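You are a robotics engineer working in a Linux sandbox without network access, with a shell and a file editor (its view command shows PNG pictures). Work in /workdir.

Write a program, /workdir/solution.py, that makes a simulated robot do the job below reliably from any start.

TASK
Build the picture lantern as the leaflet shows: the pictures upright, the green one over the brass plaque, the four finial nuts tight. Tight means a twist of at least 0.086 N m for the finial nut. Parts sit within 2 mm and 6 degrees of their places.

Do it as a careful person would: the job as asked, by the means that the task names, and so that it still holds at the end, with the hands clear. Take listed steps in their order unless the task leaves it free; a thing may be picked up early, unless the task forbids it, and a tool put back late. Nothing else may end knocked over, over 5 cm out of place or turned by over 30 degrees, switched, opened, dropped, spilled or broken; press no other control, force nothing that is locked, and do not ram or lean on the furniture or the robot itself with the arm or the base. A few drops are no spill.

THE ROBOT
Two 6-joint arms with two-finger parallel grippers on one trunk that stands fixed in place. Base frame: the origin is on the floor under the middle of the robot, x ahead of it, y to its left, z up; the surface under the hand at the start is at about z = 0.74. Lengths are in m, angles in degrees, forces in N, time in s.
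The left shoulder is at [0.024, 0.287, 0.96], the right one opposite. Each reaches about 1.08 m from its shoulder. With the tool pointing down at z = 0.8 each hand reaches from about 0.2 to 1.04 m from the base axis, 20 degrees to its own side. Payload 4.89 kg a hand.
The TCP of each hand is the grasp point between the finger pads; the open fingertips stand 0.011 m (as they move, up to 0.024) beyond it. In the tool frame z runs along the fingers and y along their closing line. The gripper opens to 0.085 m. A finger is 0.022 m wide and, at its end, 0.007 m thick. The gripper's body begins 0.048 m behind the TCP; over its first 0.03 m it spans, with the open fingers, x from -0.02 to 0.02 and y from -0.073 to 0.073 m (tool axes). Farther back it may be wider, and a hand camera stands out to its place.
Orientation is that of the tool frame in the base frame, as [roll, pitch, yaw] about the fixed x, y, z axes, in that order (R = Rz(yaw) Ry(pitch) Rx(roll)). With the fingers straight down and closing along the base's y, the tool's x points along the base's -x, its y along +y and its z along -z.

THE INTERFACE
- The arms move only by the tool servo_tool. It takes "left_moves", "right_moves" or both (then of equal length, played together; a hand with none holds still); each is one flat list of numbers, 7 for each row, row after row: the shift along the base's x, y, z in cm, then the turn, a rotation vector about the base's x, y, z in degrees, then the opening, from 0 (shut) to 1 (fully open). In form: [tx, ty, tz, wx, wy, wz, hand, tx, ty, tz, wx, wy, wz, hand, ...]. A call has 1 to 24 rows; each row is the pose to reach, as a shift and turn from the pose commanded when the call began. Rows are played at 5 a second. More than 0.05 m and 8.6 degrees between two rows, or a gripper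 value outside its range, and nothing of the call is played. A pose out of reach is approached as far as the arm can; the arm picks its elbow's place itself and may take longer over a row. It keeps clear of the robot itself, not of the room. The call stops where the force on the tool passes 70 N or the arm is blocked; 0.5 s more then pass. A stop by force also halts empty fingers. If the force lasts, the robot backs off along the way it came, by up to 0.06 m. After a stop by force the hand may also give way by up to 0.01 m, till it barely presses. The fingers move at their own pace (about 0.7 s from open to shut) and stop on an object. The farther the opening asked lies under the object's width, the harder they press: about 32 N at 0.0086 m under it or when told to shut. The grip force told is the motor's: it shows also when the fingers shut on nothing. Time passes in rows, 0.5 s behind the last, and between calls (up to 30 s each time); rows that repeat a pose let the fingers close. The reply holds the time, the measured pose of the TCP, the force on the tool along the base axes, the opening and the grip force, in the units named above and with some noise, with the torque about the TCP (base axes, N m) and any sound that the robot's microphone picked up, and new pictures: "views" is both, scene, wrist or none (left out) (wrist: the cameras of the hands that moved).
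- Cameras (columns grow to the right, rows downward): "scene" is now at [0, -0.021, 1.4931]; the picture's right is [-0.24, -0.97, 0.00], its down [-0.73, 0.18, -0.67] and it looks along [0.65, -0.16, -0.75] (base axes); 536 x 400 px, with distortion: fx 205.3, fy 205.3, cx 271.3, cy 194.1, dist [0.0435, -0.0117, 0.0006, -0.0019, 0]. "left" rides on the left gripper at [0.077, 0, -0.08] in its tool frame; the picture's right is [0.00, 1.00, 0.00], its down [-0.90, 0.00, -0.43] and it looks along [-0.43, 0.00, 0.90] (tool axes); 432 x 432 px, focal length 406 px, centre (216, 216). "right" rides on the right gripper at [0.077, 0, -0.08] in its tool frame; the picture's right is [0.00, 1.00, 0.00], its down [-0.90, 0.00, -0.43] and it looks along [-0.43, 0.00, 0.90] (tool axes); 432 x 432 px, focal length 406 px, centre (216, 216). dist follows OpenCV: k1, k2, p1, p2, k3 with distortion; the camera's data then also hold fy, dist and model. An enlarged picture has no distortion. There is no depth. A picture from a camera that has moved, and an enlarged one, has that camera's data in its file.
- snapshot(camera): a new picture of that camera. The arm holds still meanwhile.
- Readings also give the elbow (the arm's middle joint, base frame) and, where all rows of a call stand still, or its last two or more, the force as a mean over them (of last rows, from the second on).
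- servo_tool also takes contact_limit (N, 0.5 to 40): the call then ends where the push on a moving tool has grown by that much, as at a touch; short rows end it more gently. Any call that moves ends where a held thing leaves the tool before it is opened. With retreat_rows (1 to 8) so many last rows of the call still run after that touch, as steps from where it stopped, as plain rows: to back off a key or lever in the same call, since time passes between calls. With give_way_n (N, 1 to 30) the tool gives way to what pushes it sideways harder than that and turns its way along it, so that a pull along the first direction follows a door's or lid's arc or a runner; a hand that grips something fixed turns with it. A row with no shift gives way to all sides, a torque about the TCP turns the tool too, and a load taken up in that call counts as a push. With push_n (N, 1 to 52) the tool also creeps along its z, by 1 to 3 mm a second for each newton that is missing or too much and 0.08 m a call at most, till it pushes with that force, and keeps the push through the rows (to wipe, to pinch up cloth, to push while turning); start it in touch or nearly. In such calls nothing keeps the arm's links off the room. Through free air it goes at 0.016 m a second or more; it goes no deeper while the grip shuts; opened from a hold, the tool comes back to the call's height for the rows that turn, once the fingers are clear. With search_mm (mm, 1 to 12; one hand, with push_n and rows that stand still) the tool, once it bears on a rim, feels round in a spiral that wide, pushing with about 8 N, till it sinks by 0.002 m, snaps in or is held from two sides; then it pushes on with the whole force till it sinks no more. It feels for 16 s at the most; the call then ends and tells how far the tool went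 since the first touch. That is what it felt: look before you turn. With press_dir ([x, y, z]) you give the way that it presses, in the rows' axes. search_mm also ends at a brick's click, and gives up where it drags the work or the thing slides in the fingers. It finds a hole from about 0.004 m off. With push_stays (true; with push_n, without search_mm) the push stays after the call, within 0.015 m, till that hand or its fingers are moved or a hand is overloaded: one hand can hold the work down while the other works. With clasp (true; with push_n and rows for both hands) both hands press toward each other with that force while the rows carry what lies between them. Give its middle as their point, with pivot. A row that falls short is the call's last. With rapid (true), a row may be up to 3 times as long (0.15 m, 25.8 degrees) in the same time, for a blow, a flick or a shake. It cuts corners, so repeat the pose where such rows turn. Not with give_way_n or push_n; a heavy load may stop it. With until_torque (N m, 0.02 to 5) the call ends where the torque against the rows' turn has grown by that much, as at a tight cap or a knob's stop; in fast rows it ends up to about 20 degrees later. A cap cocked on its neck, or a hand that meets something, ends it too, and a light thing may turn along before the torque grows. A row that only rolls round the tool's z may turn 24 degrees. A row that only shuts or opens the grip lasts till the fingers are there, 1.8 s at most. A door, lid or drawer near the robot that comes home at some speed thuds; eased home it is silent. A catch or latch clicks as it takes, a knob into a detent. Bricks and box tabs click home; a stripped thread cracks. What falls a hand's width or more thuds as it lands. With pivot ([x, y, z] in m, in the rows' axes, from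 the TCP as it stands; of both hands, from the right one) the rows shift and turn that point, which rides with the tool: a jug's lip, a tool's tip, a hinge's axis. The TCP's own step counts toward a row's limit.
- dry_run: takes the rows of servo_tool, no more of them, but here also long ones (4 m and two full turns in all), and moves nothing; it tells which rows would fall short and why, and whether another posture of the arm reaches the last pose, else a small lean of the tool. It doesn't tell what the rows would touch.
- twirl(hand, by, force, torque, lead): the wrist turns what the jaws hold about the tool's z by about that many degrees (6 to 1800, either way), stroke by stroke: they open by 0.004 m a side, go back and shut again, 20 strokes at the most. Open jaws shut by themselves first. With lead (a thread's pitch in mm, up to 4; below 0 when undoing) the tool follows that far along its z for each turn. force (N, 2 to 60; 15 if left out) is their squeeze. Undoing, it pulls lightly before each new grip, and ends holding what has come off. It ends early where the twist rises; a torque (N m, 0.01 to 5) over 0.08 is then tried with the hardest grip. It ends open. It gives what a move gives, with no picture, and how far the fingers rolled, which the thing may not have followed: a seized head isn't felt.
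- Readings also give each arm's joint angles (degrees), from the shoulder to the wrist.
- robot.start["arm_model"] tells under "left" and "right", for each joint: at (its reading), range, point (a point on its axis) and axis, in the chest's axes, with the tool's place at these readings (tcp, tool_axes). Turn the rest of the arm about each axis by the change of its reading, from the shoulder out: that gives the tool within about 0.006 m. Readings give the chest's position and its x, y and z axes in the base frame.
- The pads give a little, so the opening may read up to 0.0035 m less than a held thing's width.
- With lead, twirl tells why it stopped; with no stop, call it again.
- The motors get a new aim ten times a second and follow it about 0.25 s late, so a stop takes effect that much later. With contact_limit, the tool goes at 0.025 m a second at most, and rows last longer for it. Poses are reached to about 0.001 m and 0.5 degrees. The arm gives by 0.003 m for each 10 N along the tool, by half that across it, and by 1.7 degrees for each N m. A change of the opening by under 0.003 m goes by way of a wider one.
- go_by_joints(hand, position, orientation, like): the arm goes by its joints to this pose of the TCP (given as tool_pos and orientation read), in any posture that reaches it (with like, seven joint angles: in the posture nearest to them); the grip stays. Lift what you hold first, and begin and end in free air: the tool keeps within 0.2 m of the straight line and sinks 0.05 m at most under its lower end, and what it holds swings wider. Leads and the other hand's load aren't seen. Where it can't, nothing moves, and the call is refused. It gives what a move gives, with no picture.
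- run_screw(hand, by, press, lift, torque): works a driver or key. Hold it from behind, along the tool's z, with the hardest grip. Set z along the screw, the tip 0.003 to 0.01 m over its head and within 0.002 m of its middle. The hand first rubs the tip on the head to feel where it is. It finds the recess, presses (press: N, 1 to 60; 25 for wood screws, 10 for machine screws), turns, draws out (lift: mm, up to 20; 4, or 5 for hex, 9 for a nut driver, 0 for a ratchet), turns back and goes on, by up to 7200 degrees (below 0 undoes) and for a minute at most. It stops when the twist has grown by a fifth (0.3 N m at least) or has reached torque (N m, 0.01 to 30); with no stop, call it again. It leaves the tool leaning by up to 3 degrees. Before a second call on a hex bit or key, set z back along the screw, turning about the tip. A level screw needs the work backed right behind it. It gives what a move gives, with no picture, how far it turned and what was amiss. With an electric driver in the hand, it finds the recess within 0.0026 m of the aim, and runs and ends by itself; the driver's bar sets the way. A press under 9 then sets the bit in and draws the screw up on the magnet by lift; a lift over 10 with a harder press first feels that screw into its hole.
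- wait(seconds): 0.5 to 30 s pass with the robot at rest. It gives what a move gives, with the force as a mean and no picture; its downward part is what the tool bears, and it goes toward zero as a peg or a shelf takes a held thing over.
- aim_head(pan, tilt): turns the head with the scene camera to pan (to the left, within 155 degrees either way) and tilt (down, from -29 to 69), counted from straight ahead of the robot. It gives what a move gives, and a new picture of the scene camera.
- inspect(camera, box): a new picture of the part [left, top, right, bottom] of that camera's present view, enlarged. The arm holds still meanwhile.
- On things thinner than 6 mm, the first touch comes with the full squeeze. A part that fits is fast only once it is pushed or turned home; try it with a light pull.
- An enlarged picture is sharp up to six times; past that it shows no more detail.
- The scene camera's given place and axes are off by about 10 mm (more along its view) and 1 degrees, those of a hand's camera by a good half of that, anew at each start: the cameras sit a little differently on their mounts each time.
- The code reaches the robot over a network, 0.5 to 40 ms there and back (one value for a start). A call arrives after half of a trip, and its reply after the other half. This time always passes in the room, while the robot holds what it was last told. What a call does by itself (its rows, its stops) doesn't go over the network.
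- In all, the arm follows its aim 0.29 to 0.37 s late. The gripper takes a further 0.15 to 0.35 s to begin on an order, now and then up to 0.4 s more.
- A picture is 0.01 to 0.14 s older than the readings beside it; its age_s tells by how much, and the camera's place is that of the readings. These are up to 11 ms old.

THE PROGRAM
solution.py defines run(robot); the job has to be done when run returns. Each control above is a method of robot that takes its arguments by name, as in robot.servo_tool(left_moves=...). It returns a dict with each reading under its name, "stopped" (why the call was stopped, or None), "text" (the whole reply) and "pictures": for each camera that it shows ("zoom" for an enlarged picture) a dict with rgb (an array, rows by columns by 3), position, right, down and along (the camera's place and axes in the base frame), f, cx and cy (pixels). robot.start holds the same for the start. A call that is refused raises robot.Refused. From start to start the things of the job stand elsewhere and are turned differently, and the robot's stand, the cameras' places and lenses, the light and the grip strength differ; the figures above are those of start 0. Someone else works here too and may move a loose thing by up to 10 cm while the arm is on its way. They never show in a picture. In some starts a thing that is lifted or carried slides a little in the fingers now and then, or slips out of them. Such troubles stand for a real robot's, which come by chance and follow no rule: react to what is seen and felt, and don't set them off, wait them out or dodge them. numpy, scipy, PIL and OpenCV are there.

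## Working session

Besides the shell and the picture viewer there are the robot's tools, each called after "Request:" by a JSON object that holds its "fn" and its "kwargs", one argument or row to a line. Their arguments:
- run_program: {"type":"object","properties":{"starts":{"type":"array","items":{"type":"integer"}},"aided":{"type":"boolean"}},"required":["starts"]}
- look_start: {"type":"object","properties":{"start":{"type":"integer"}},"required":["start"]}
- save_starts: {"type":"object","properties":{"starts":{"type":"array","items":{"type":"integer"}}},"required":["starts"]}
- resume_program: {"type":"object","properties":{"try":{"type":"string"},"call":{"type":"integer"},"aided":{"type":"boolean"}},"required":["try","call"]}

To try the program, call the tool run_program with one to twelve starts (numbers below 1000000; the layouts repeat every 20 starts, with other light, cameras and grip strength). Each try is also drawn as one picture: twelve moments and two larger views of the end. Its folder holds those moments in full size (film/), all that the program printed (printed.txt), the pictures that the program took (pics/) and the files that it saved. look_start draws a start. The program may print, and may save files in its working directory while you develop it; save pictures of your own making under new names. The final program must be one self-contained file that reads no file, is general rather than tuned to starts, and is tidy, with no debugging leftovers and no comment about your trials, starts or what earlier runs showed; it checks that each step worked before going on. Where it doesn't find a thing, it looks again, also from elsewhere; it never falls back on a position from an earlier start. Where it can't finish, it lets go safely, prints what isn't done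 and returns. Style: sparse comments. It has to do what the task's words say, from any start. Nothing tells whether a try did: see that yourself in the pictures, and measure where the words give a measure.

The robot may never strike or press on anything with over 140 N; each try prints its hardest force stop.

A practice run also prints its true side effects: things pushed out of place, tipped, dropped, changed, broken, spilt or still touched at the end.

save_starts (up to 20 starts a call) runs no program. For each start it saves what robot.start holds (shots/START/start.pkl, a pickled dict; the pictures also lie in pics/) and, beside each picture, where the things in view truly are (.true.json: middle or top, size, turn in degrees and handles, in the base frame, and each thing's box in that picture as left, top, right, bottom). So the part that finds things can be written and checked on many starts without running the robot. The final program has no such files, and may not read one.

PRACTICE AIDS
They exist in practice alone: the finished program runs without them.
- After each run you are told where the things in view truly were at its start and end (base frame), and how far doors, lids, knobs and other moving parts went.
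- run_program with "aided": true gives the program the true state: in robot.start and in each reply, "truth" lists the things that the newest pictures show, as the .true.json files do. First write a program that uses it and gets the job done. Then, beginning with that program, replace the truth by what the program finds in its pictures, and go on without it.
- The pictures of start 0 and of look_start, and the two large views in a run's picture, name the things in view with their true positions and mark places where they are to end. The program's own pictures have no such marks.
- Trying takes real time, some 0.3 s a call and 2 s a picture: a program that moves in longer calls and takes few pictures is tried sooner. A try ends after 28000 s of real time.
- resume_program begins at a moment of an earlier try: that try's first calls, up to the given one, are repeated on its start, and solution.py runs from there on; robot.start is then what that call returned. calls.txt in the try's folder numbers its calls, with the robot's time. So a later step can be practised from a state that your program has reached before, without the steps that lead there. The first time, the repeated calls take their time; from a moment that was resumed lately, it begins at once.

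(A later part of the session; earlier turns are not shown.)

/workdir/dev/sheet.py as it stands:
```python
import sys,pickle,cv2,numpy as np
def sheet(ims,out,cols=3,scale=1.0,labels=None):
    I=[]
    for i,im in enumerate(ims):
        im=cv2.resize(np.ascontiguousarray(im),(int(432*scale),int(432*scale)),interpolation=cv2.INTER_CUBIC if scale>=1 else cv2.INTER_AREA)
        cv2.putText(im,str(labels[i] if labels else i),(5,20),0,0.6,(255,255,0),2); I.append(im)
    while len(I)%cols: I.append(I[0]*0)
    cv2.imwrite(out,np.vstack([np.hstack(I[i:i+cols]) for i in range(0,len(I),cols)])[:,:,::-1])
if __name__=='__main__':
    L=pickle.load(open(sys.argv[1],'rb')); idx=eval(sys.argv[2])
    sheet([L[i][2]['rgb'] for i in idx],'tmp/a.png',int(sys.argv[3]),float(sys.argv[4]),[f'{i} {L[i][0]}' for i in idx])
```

View /workdir/tmp/b.png

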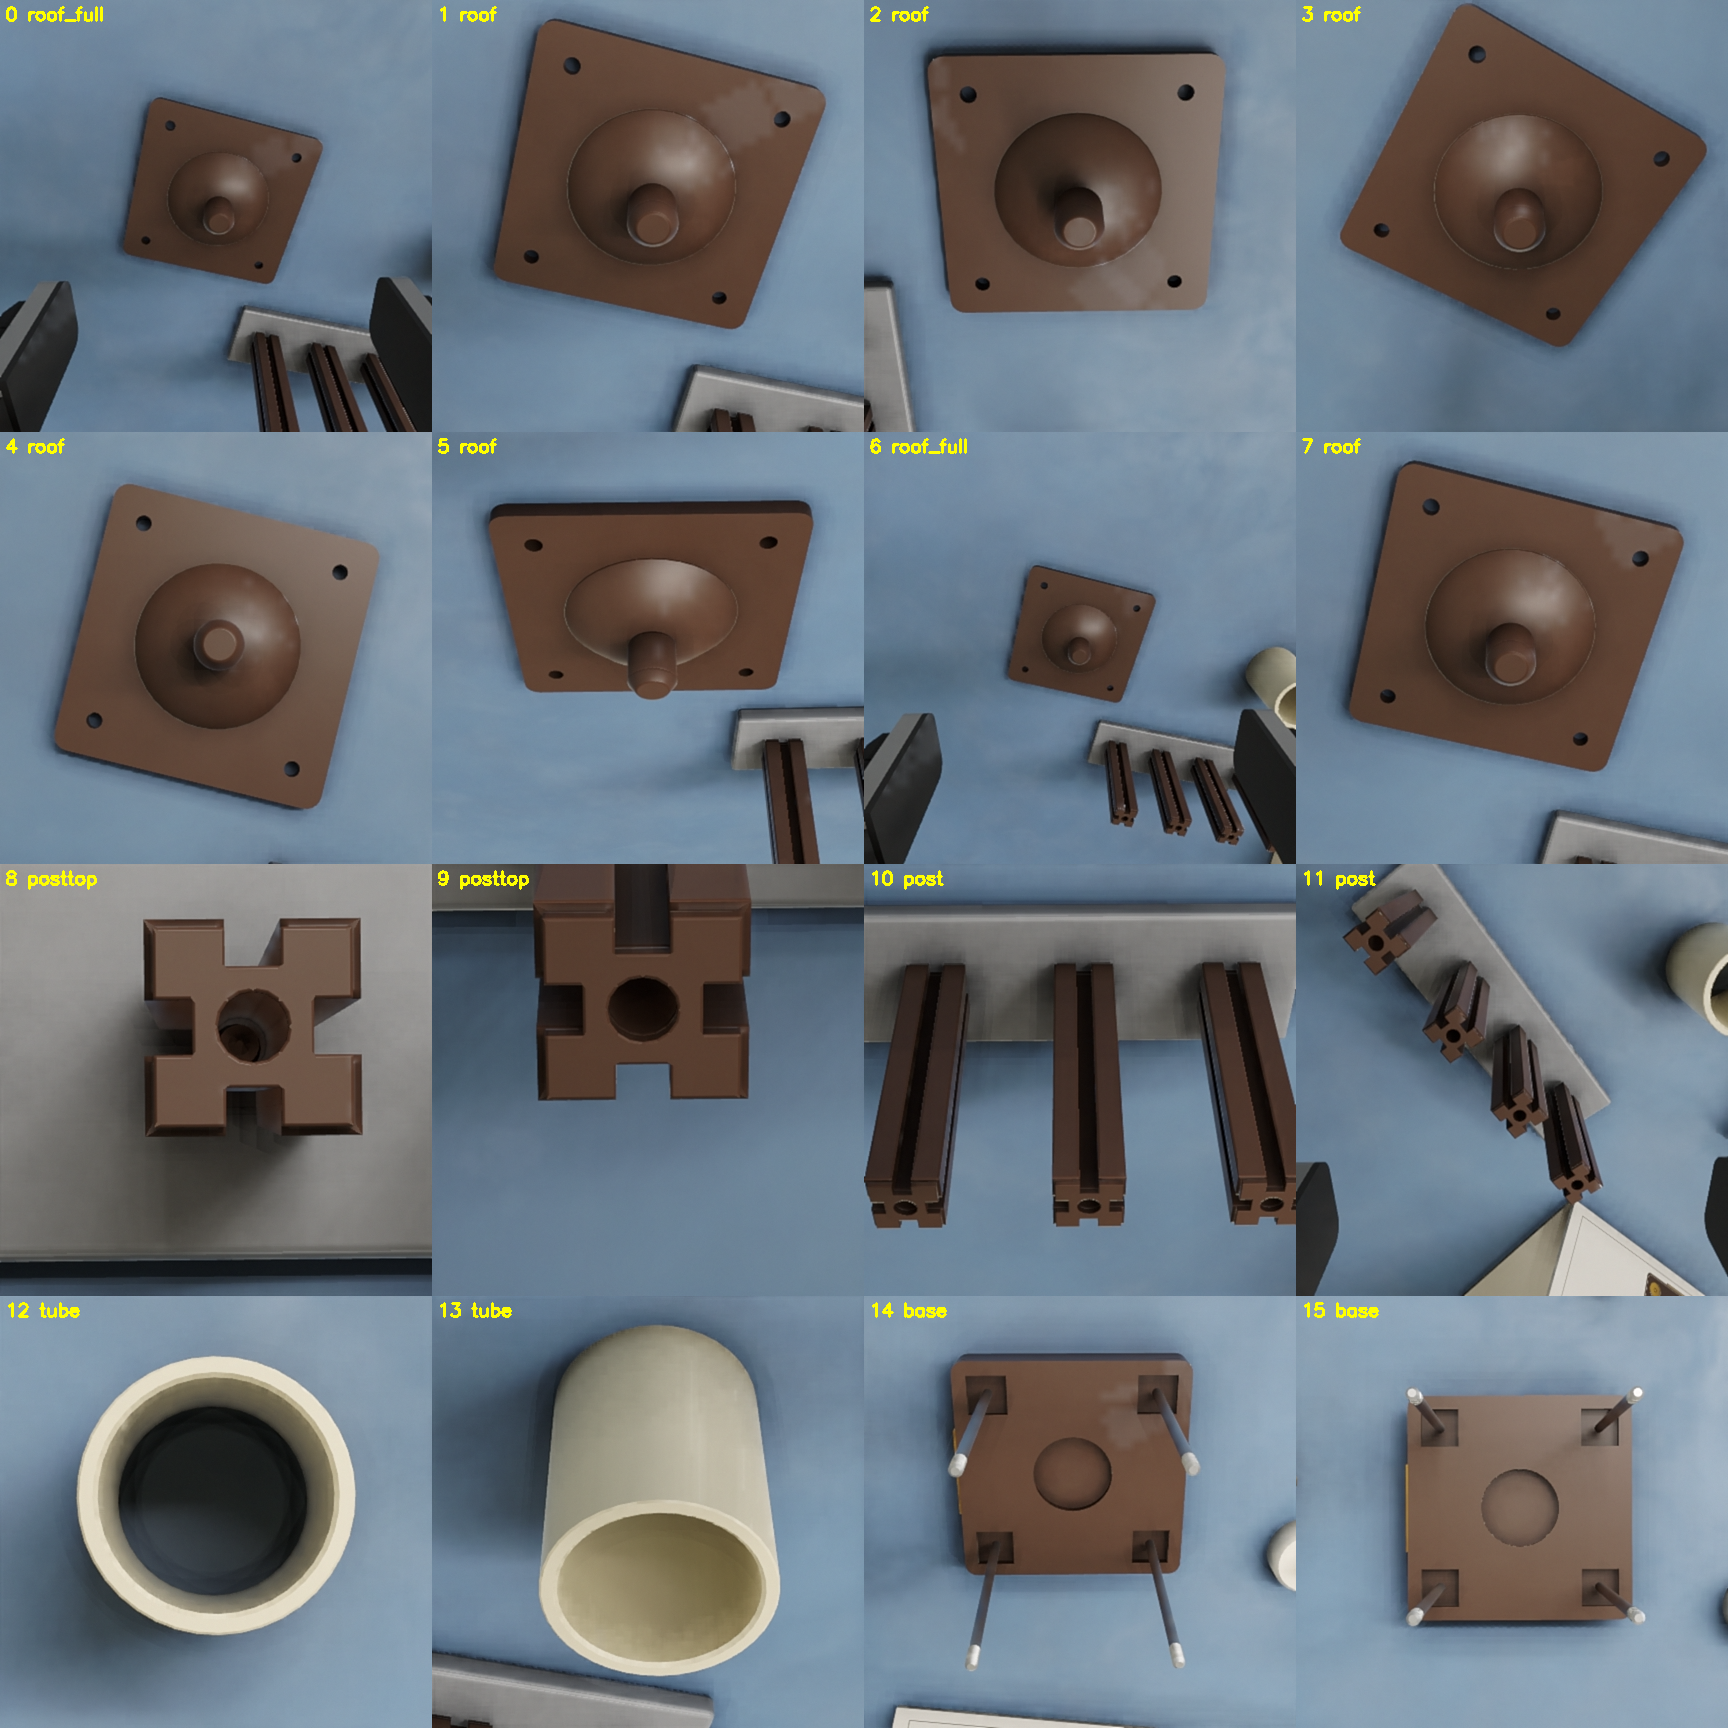

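View /workdir/tmp/a.png

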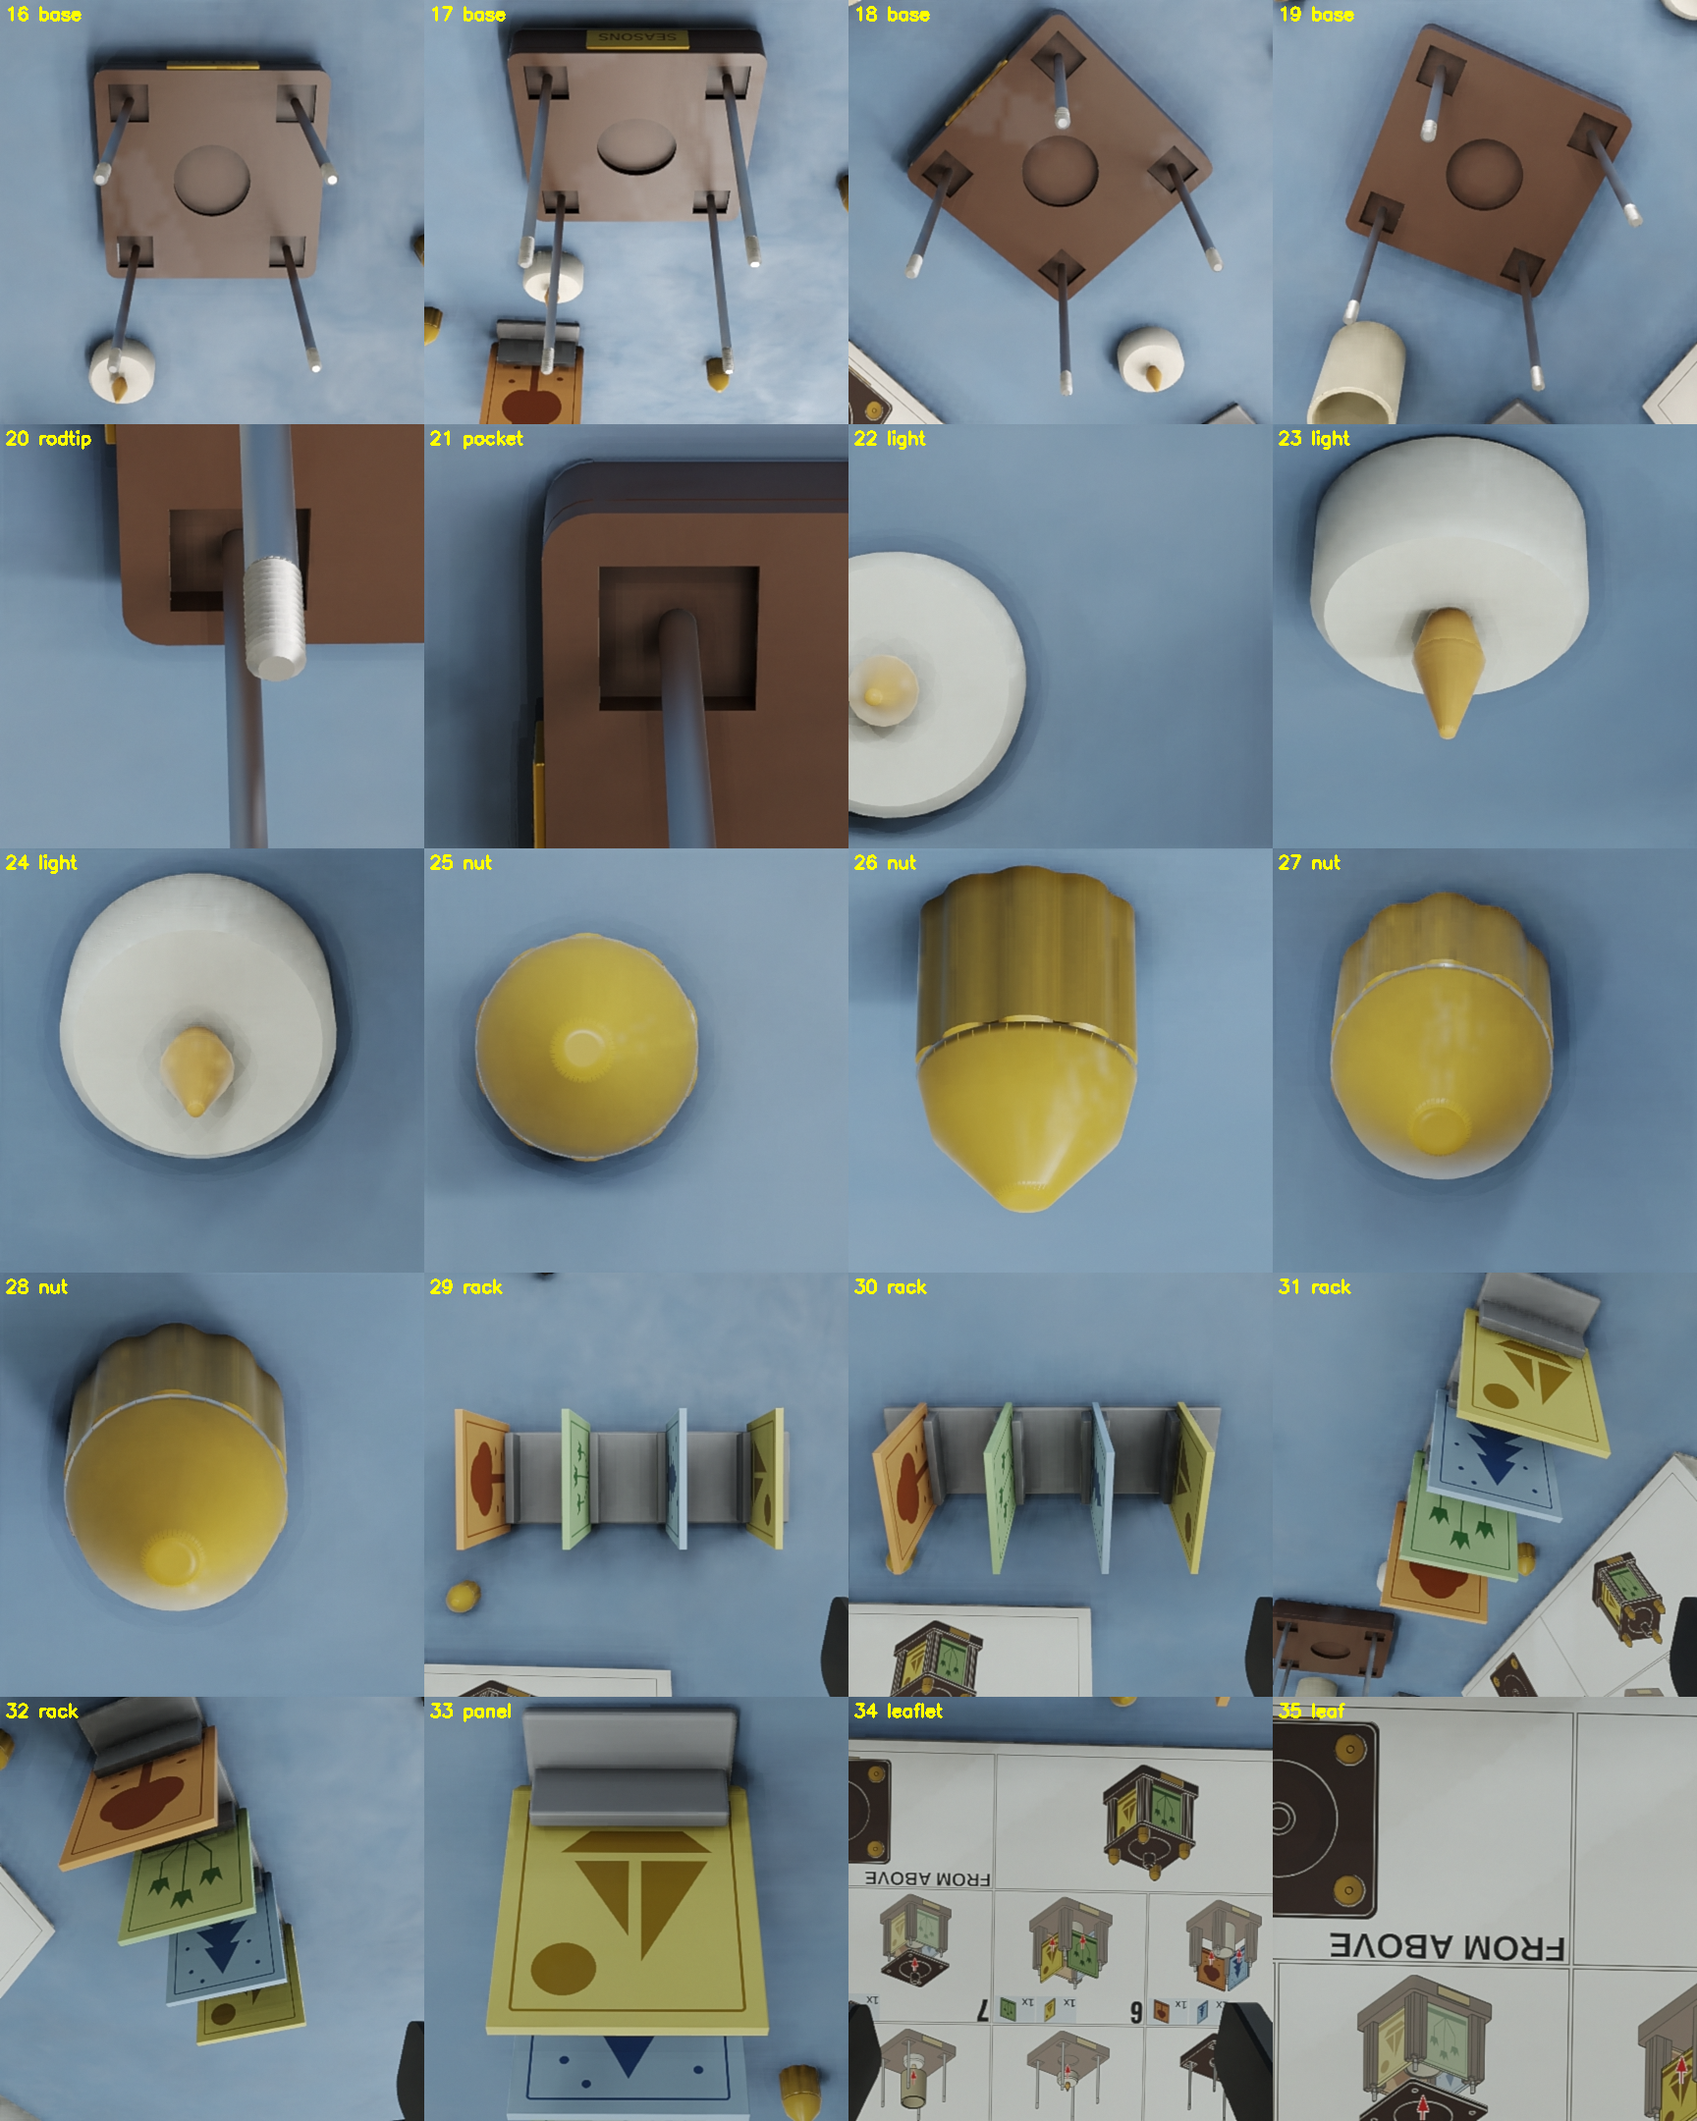

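```bash
cd /workdir; python3 -c "
import pickle,sys
sys.path.insert(0,'dev')
from sheet import sheet
L=pickle.load(open('runs/004_start0/explore1.pkl','rb'))
sheet([L[i][2]['rgb'][::-1,::-1] for i in [38,37,36,35]],'tmp/a.png',2,1.5)
"; grep -E "nut|post" tmp/layouts.txt | head -0; grep -E "panel" tmp/layouts.txt | awk '{print $1,$3,$4,$5,$9,$10,$11,$12}' | head -40
```

```text
spring [0.747, 0.137, 0.786] 0.0 2 [0.745, 0.828]
summer [0.747, 0.241, 0.786] 0.0 2 [0.745, 0.828]
autumn [0.746, 0.085, 0.786] 0.0 2 [0.745, 0.828]
winter [0.747, 0.192, 0.786] 0.0 2 [0.745, 0.828]
spring [0.558, 0.204, 0.786] 7.0 2 [0.745, 0.828]
summer [0.545, 0.307, 0.786] 7.0 2 [0.745, 0.828]
autumn [0.565, 0.152, 0.786] 7.0 2 [0.745, 0.828]
winter [0.551, 0.258, 0.786] 7.0 2 [0.745, 0.828]
spring [0.83, 0.284, 0.786] 18.0 2 [0.745, 0.828]
autumn [0.845, 0.235, 0.786] 18.0 2 [0.745, 0.828]
winter [0.813, 0.336, 0.786] 18.0 2 [0.745, 0.828]
panel [0.821, 0.31, 0.752] -72.0 0 [0.74, 0.764]
spring [0.654, 0.158, 0.786] -6.0 2 [0.745, 0.828]
summer [0.664, 0.261, 0.786] -6.0 2 [0.745, 0.828]
autumn [0.649, 0.106, 0.786] -6.0 2 [0.745, 0.828]
winter [0.66, 0.212, 0.786] -6.0 2 [0.745, 0.828]
spring [0.699, 0.324, 0.786] -27.0 2 [0.745, 0.828]
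summer [0.746, 0.417, 0.786] -27.0 2 [0.745, 0.828]
autumn [0.675, 0.278, 0.786] -27.0 2 [0.745, 0.828]
winter [0.723, 0.373, 0.786] -27.0 2 [0.745, 0.828]
spring [0.824, 0.14, 0.786] -11.0 2 [0.745, 0.828]
summer [0.844, 0.242, 0.786] -11.0 2 [0.745, 0.828]
autumn [0.814, 0.089, 0.786] -11.0 2 [0.745, 0.828]
winter [0.834, 0.194, 0.786] -11.0 2 [0.745, 0.828]
spring [0.711, 0.202, 0.786] -8.0 2 [0.745, 0.828]
summer [0.726, 0.305, 0.786] -8.0 2 [0.745, 0.828]
autumn [0.703, 0.15, 0.786] -8.0 2 [0.745, 0.828]
winter [0.719, 0.256, 0.786] -8.0 2 [0.745, 0.828]
spring [0.662, 0.349, 0.786] 0.0 2 [0.745, 0.828]
summer [0.661, 0.453, 0.786] 0.0 2 [0.745, 0.828]
autumn [0.662, 0.297, 0.786] 0.0 2 [0.745, 0.828]
winter [0.662, 0.404, 0.786] 0.0 2 [0.745, 0.828]
spring [0.578, 0.231, 0.786] -4.0 2 [0.745, 0.828]
summer [0.584, 0.335, 0.786] -4.0 2 [0.745, 0.828]
autumn [0.575, 0.18, 0.786] -4.0 2 [0.745, 0.828]
winter [0.581, 0.286, 0.786] -4.0 2 [0.745, 0.828]
panel [0.58, 0.259, 0.752] -94.0 0 [0.74, 0.764]
spring [0.64, 0.293, 0.786] 0.0 2 [0.745, 0.828]
summer [0.639, 0.397, 0.786] 0.0 2 [0.745, 0.828]
autumn [0.641, 0.241, 0.786] 0.0 2 [0.745, 0.828]
```

View /workdir/tmp/a.png

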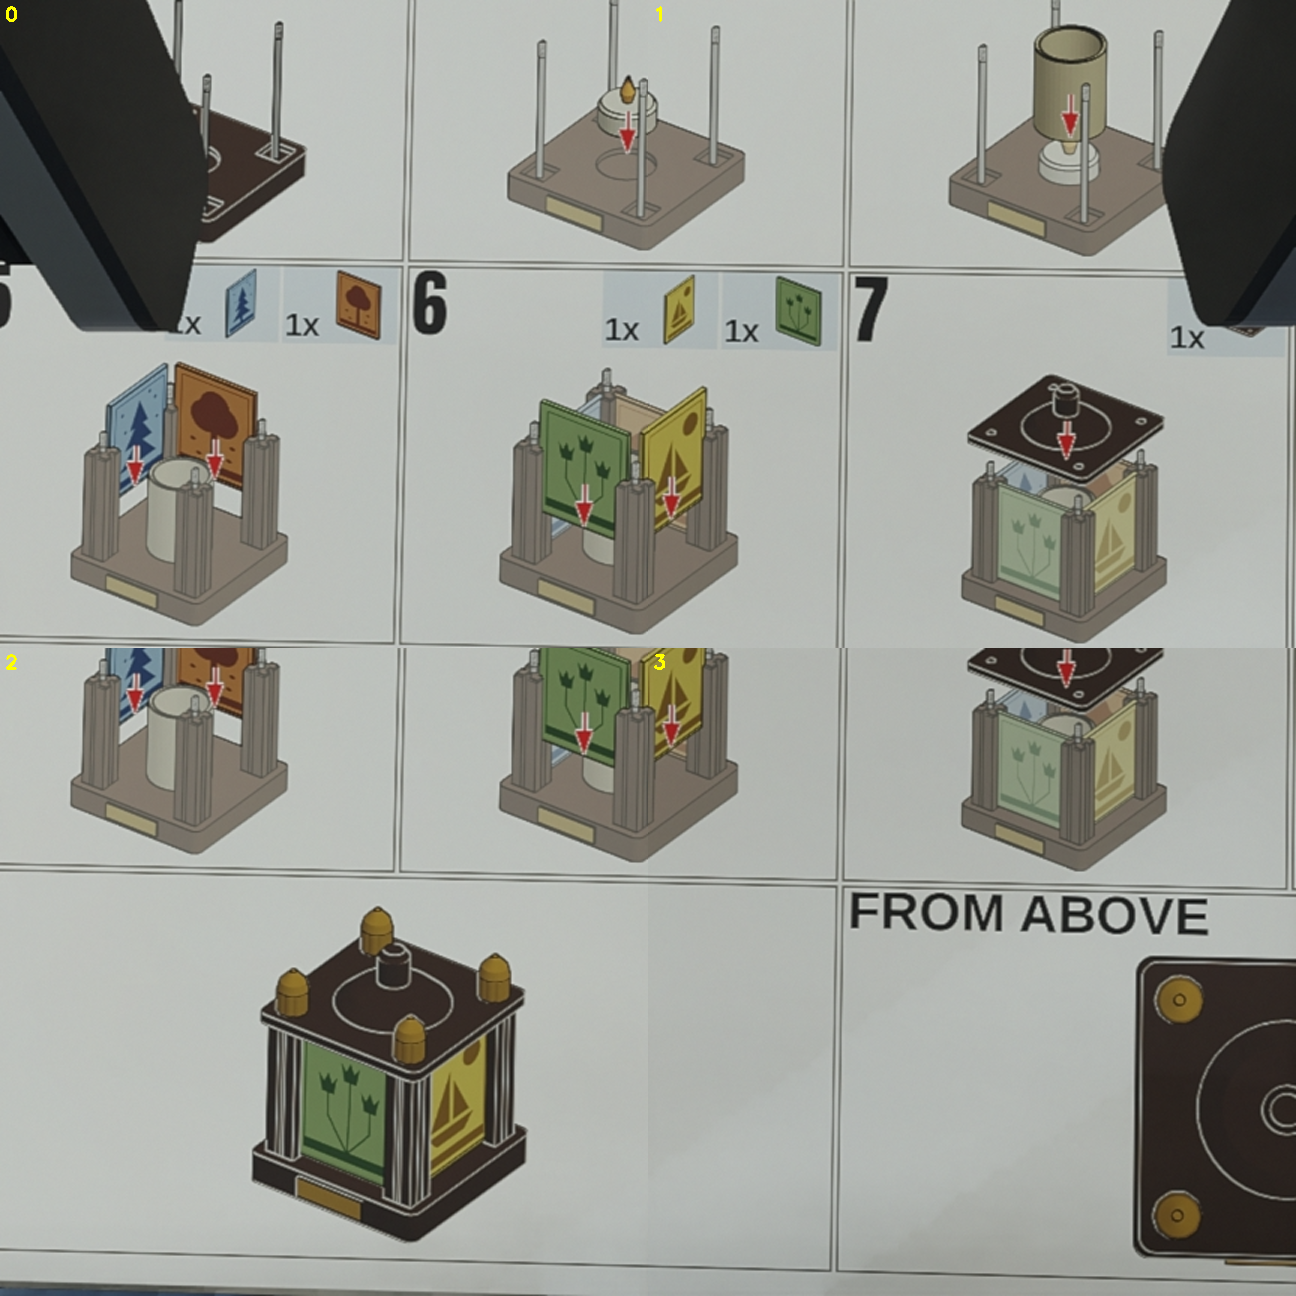

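```bash
cd /workdir; cat > tmp/c1.py <<'E'
import pickle,numpy as np
from scipy.spatial.transform import Rotation as Rot
np.set_printoptions(precision=2,suppress=True,linewidth=150)
L=pickle.load(open('runs/004_start0/explore1.pkl','rb'))
def show(tag,pic,p,R):
    Rc=np.column_stack([pic['right'],pic['down'],pic['along']])
    M=R.T@Rc
    print(tag,R.T@(pic['position']-p)*1000,Rot.from_matrix(M).as_euler('xyz',degrees=True),pic['f'],pic['cx'],pic['cy'],pic['rgb'].shape)
for tag,h,pic,(p,R) in L[:36:2]: show(tag+h,pic,p,R)
for s in range(0,20,2):
    d=pickle.load(open(f'shots/{s}/start.pkl','rb'))
    for h in ['left','right']:
        show(f'{s}{h}',d['pictures'][h],np.array(d[h+'_tool_pos']),Rot.from_euler('xyz',d[h+'_orientation'],degrees=True).as_matrix())
    print(d['pictures']['scene']['f'],d['pictures']['scene']['position'],d['arm_model']['left']['point'][0],d['arm_model']['right']['point'][0],d['chest position'])
E
python3 tmp/c1.py; grep -h -E "leaflet|rack" tmp/layouts.txt
```

```text
roof_fullright [ 77.1  -0.8 -79.5] [-25.43   0.06  89.98] 406.2 216.0 216.0 (432, 432, 3)
roofright [ 77.32  -0.02 -79.4 ] [-25.58   0.09  90.  ] 675.5 216.0 216.0 (432, 432, 3)
roofright [ 76.88  -0.57 -79.36] [-25.42   0.05  89.98] 675.5 216.0 216.0 (432, 432, 3)
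roof_fullright [ 77.04  -0.38 -79.46] [-25.46   0.09  90.06] 406.2 216.0 216.0 (432, 432, 3)
posttopright [ 76.81  -0.63 -79.49] [-25.43   0.04  90.04] 2437.3 216.0 216.0 (432, 432, 3)
postright [ 77.14  -0.31 -79.35] [-25.47   0.09  90.06] 936.4 216.0 216.0 (432, 432, 3)
tuberight [ 77.06  -0.52 -79.37] [-25.47   0.06  89.93] 1403.9 216.0 216.0 (432, 432, 3)
baseright [ 77.11  -0.41 -79.4 ] [-25.51   0.1   89.97] 682.3 216.0 216.0 (432, 432, 3)
baseright [ 77.07   0.11 -79.6 ] [-25.58   0.07  89.99] 682.3 216.0 216.0 (432, 432, 3)
baseright [ 77.31  -0.45 -79.51] [-25.55   0.11  90.03] 682.3 216.0 216.0 (432, 432, 3)
rodtipright [ 76.87  -0.58 -79.43] [-25.41   0.04  90.03] 2437.3 216.0 216.0 (432, 432, 3)
lightleft [ 76.65  -0.31 -80.73] [-25.4    0.07  90.01] 1801.7 216.0 216.0 (432, 432, 3)
lightleft [ 76.18   0.15 -80.47] [-25.43   0.    90.03] 1801.7 216.0 216.0 (432, 432, 3)
nutleft [ 76.1   -0.4  -80.03] [-25.49   0.05  90.09] 2437.3 216.0 216.0 (432, 432, 3)
nutleft [ 77.11  -0.62 -80.83] [-25.56   0.08  90.07] 2437.3 216.0 216.0 (432, 432, 3)
rackleft [ 76.24  -0.76 -80.87] [-25.49   0.09  90.02] 518.6 216.0 216.0 (432, 432, 3)
rackleft [ 76.95  -0.63 -80.9 ] [-25.54   0.01  90.03] 518.6 216.0 216.0 (432, 432, 3)
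leafletleft [ 76.18  -0.6  -80.09] [-25.47  -0.    90.08] 432.2 216.0 216.0 (432, 432, 3)
0left [ 76.2  -0.9 -80.7] [-25.44   0.07  89.98] 406.2 216.0 216.0 (432, 432, 3)
0right [ 76.9  -0.3 -79.4] [-25.42   0.07  89.99] 406.2 216.0 216.0 (432, 432, 3)
205.3 [ 0.   -0.02  1.49] [0.06, 0.42, 0.0] [0.06, -0.42, 0.0] [0.0002, -0.0001, 0.9601]
2left [ 76.2   0.4 -80.7] [-25.56  -0.03  89.91] 406.2 216.0 216.0 (432, 432, 3)
2right [ 76.4  -0.4 -79.3] [-25.56  -0.03  89.91] 406.2 216.0 216.0 (432, 432, 3)
276.7 [0.   0.01 1.49] [0.06, 0.42, 0.0] [0.06, -0.42, 0.0] [-0.0001, -0.0, 0.96]
4left [ 76.2  -0.3 -80.6] [-25.62   0.01  89.91] 406.2 216.0 216.0 (432, 432, 3)
4right [ 76.7   -0.27 -79.7 ] [-25.6    0.06  90.  ] 406.2 216.0 216.0 (432, 432, 3)
270.5 [0.   0.01 1.49] [0.06, 0.42, 0.0] [0.06, -0.42, 0.0] [-0.0001, 0.0001, 0.96]
6left [ 76.3  -0.1 -80.3] [-25.6   -0.    89.98] 406.2 216.0 216.0 (432, 432, 3)
6right [ 76.8  -0.6 -79.5] [-25.59   0.05  89.98] 406.2 216.0 216.0 (432, 432, 3)
257.1 [0.   0.   1.49] [0.06, 0.42, 0.0] [0.06, -0.42, 0.0] [-0.0001, 0.0, 0.9602]
8left [ 77.   -0.9 -80.7] [-25.47   0.07  89.99] 406.2 216.0 216.0 (432, 432, 3)
8right [ 77.2  -0.3 -79.5] [-25.47   0.06  89.99] 406.2 216.0 216.0 (432, 432, 3)
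247.4 [-0.    0.    1.49] [0.06, 0.42, 0.0] [0.06, -0.42, 0.0] [-0.0001, 0.0001, 0.9598]
10left [ 75.1   0.8 -76.1] [-25.58  -0.04  89.99] 406.2 216.0 216.0 (432, 432, 3)
10right [ 76.8   0.3 -79.5] [-25.53  -0.03  90.03] 406.2 216.0 216.0 (432, 432, 3)
270.3 [0.01 0.01 1.5 ] [0.06, 0.42, 0.0] [0.06, -0.42, 0.0] [-0.0, -0.0002, 0.96]
12left [ 76.7  -0.6 -80.3] [-25.52  -0.13  89.98] 406.2 216.0 216.0 (432, 432, 3)
12right [ 77.3  -0.3 -79.6] [-25.52  -0.13  89.97] 406.2 216.0 216.0 (432, 432, 3)
231.3 [ 0.  -0.   1.5] [0.06, 0.42, 0.0] [0.06, -0.42, 0.0] [-0.0001, 0.0001, 0.96]
14left [ 77.6   0.6 -80.5] [-25.55  -0.02  89.97] 406.2 216.0 216.0 (432, 432, 3)
14right [ 76.8   0.5 -79.3] [-25.56   0.    89.95] 406.2 216.0 216.0 (432, 432, 3)
260.2 [0.   0.01 1.49] [0.06, 0.42, 0.0] [0.06, -0.42, 0.0] [0.0001, -0.0001, 0.96]
16left [ 77.4  -0.4 -80.7] [-25.54  -0.07  89.99] 406.2 216.0 216.0 (432, 432, 3)
16right [ 77.3   0.2 -79.6] [-25.54  -0.08  89.98] 406.2 216.0 216.0 (432, 432, 3)
205.7 [-0.    0.01  1.49] [0.06, 0.42, 0.0] [0.06, -0.42, 0.0] [0.0001, -0.0001, 0.9601]
18left [ 77.5  -0.6 -80.8] [-25.53  -0.02  90.05] 406.2 216.0 216.0 (432, 432, 3)
18right [ 77.3   0.3 -79.2] [-25.54  -0.01  90.05] 406.2 216.0 216.0 (432, 432, 3)
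245.4 [-0.    0.    1.49] [0.06, 0.42, 0.0] [0.06, -0.42, 0.0] [-0.0, -0.0, 0.9601]
    panel rack [0.821, 0.31, 0.752] [0.21, 0.06, 0.024] -72.0 0 [0.74, 0.764]
    panel rack [0.58, 0.259, 0.752] [0.21, 0.06, 0.024] -94.0 0 [0.74, 0.764]
    panel rack [0.675, 0.233, 0.752] [0.21, 0.06, 0.024] -92.0 0 [0.74, 0.764]
```

```bash
cd /workdir; cat > tmp/c2.py <<'E'
import pickle,numpy as np
from scipy.spatial.transform import Rotation as Rot
np.set_printoptions(precision=2,suppress=True,linewidth=150)
for s in range(0,20):
    d=pickle.load(open(f'shots/{s}/start.pkl','rb'))
    o=[]
    for h in ['left','right']:
        pic=d['pictures'][h];p=np.array(d[h+'_tool_pos']);R=Rot.from_euler('xyz',d[h+'_orientation'],degrees=True).as_matrix()
        o+= [R.T@(pic['position']-p)*1000, (np.array(d['arm_model'][h]['tcp'])+[0,0,.96]-p)*1000,d[h+'_orientation'],d[h+'_force']]
    print(s,*o)
E
python3 tmp/c2.py
```

```text
0 [ 76.2  -0.9 -80.7] [ 0.1 -0.3  0. ] [180.0, 0.0, 180.0] [-0.3, -0.1, 0.9] [ 76.9  -0.3 -79.4] [-0.2 -0.3 -0.1] [-180.0, 0.0, -180.0] [-0.1, 0.9, -0.2]
1 [ 78.5  -0.1 -80.1] [ 0.  -0.1 -0.1] [180.0, 0.0, 180.0] [-0.5, -0.1, -0.3] [ 77.5   0.3 -79.5] [ 0.   0.  -0.1] [-180.0, 0.0, 180.0] [-0.3, 0.2, 0.4]
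2 [ 76.2   0.4 -80.7] [-0.2  0.1  0.2] [180.0, 0.0, 180.0] [0.5, 0.0, 0.0] [ 76.4  -0.4 -79.3] [ 0.1 -0.2  0. ] [180.0, 0.0, -180.0] [-0.1, -1.2, 0.1]
3 [ 76.9   0.3 -80.4] [ 0.  -0.2 -0. ] [180.0, 0.0, -180.0] [0.3, -0.8, 0.7] [ 76.6   0.2 -79.4] [ 0.2  0.  -0.3] [-180.0, 0.0, -180.0] [-1.0, 0.2, 0.3]
4 [ 76.2  -0.3 -80.6] [ 0.2 -0.1  0. ] [180.0, 0.0, 180.0] [-0.3, -0.9, -0.2] [ 76.7   -0.27 -79.7 ] [ 0.  -0.1  0.1] [-180.0, 0.0, -179.9] [0.3, 0.1, -0.4]
5 [ 77.7  -0.1 -80.7] [-0.1 -0.1  0. ] [180.0, 0.0, -180.0] [0.0, 0.0, 0.0] [ 77.2   0.4 -79.7] [0.  0.1 0.1] [180.0, 0.0, 180.0] [0.2, -0.9, 0.3]
6 [ 76.3  -0.1 -80.3] [0. 0. 0.] [-180.0, 0.0, -180.0] [-0.3, -1.1, 0.5] [ 76.8  -0.6 -79.5] [0.  0.1 0. ] [180.0, 0.0, -180.0] [-0.2, 0.3, -1.1]
7 [ 77.3   0.4 -80.4] [ 0.  -0.1 -0.2] [-180.0, 0.0, 180.0] [1.2, -0.2, -0.4] [ 77.    0.5 -79.6] [ 0.   0.1 -0.1] [-180.0, 0.0, 180.0] [0.2, 0.1, -0.9]
8 [ 77.   -0.9 -80.7] [ 0.  -0.2 -0.1] [-180.0, 0.0, 180.0] [-0.4, 0.7, 0.2] [ 77.2  -0.3 -79.5] [0.1 0.  0.1] [180.0, 0.0, 180.0] [0.3, -0.2, -0.1]
9 [ 77.1  -0.5 -80.7] [ 0.  -0.1  0. ] [-180.0, 0.0, 180.0] [-0.7, -0.1, 0.3] [ 77.3   0.1 -79.4] [0.1 0.  0.1] [-180.0, 0.0, -180.0] [-0.2, 0.3, 0.2]
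10 [ 75.1   0.8 -76.1] [ 0.1  0.1 -0.1] [180.0, 0.0, 180.0] [-0.3, 1.2, 0.2] [ 76.8   0.3 -79.5] [-0.1  0.  -0. ] [180.0, 0.0, 180.0] [0.5, -0.6, -0.3]
11 [ 77.5   0.7 -80.4] [-0.2 -0.1 -0.1] [180.0, 0.0, 180.0] [0.6, 0.5, -0.4] [ 76.5   0.4 -79.6] [0.2 0.  0. ] [-180.0, 0.0, 180.0] [-0.8, -0.2, 0.9]
12 [ 76.7  -0.6 -80.3] [ 0.1  0.1 -0.2] [180.0, 0.0, -180.0] [-0.3, 0.0, 0.7] [ 77.3  -0.3 -79.6] [-0.1  0.  -0.1] [-180.0, 0.0, 180.0] [0.7, -0.3, -0.9]
13 [ 76.9   0.6 -80.4] [-0.2  0.1 -0.1] [-180.0, 0.0, -180.0] [0.3, 0.3, -0.3] [ 76.6   0.3 -79.9] [0.  0.2 0.1] [180.0, 0.0, -180.0] [0.6, -0.2, 0.1]
14 [ 77.6   0.6 -80.5] [0.  0.2 0.1] [-180.0, 0.0, -180.0] [0.4, -0.8, -1.2] [ 76.8   0.5 -79.3] [ 0.1  0.2 -0. ] [180.0, 0.0, 180.0] [-0.4, 0.1, -0.6]
15 [ 77.5  -0.3 -80.3] [-0.1  0.1  0. ] [-180.0, 0.0, 180.0] [0.4, 0.0, -0.5] [ 77.4   0.1 -79.4] [-0.1 -0.1 -0.1] [180.0, 0.0, -180.0] [-0.1, 0.7, -0.1]
16 [ 77.4  -0.4 -80.7] [0.2 0.1 0.1] [-180.0, 0.0, -180.0] [0.1, -0.2, 0.2] [ 77.3   0.2 -79.6] [-0.1 -0.1 -0. ] [-180.0, 0.0, -180.0] [-0.3, 0.1, -0.1]
17 [ 76.1   0.2 -80.6] [ 0.2  0.1 -0.1] [180.0, 0.0, -180.0] [-0.3, 0.2, -1.0] [ 76.7  -0.2 -79.5] [0.  0.1 0. ] [180.0, 0.0, 180.0] [0.8, -0.1, -0.7]
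18 [ 77.5  -0.6 -80.8] [ 0.  -0.2  0.1] [-180.0, 0.0, 180.0] [0.1, -0.3, 0.0] [ 77.3   0.3 -79.2] [ 0.1  0.1 -0.2] [180.0, 0.0, 180.0] [-0.4, 0.0, -0.4]
19 [ 75.9   0.4 -80.6] [0.2 0.2 0.1] [-180.0, 0.0, -180.0] [-1.1, 0.2, 0.7] [ 76.7  -0.3 -79.5] [-0.1  0.  -0. ] [180.0, 0.0, 180.0] [0.2, -0.1, 1.1]
```

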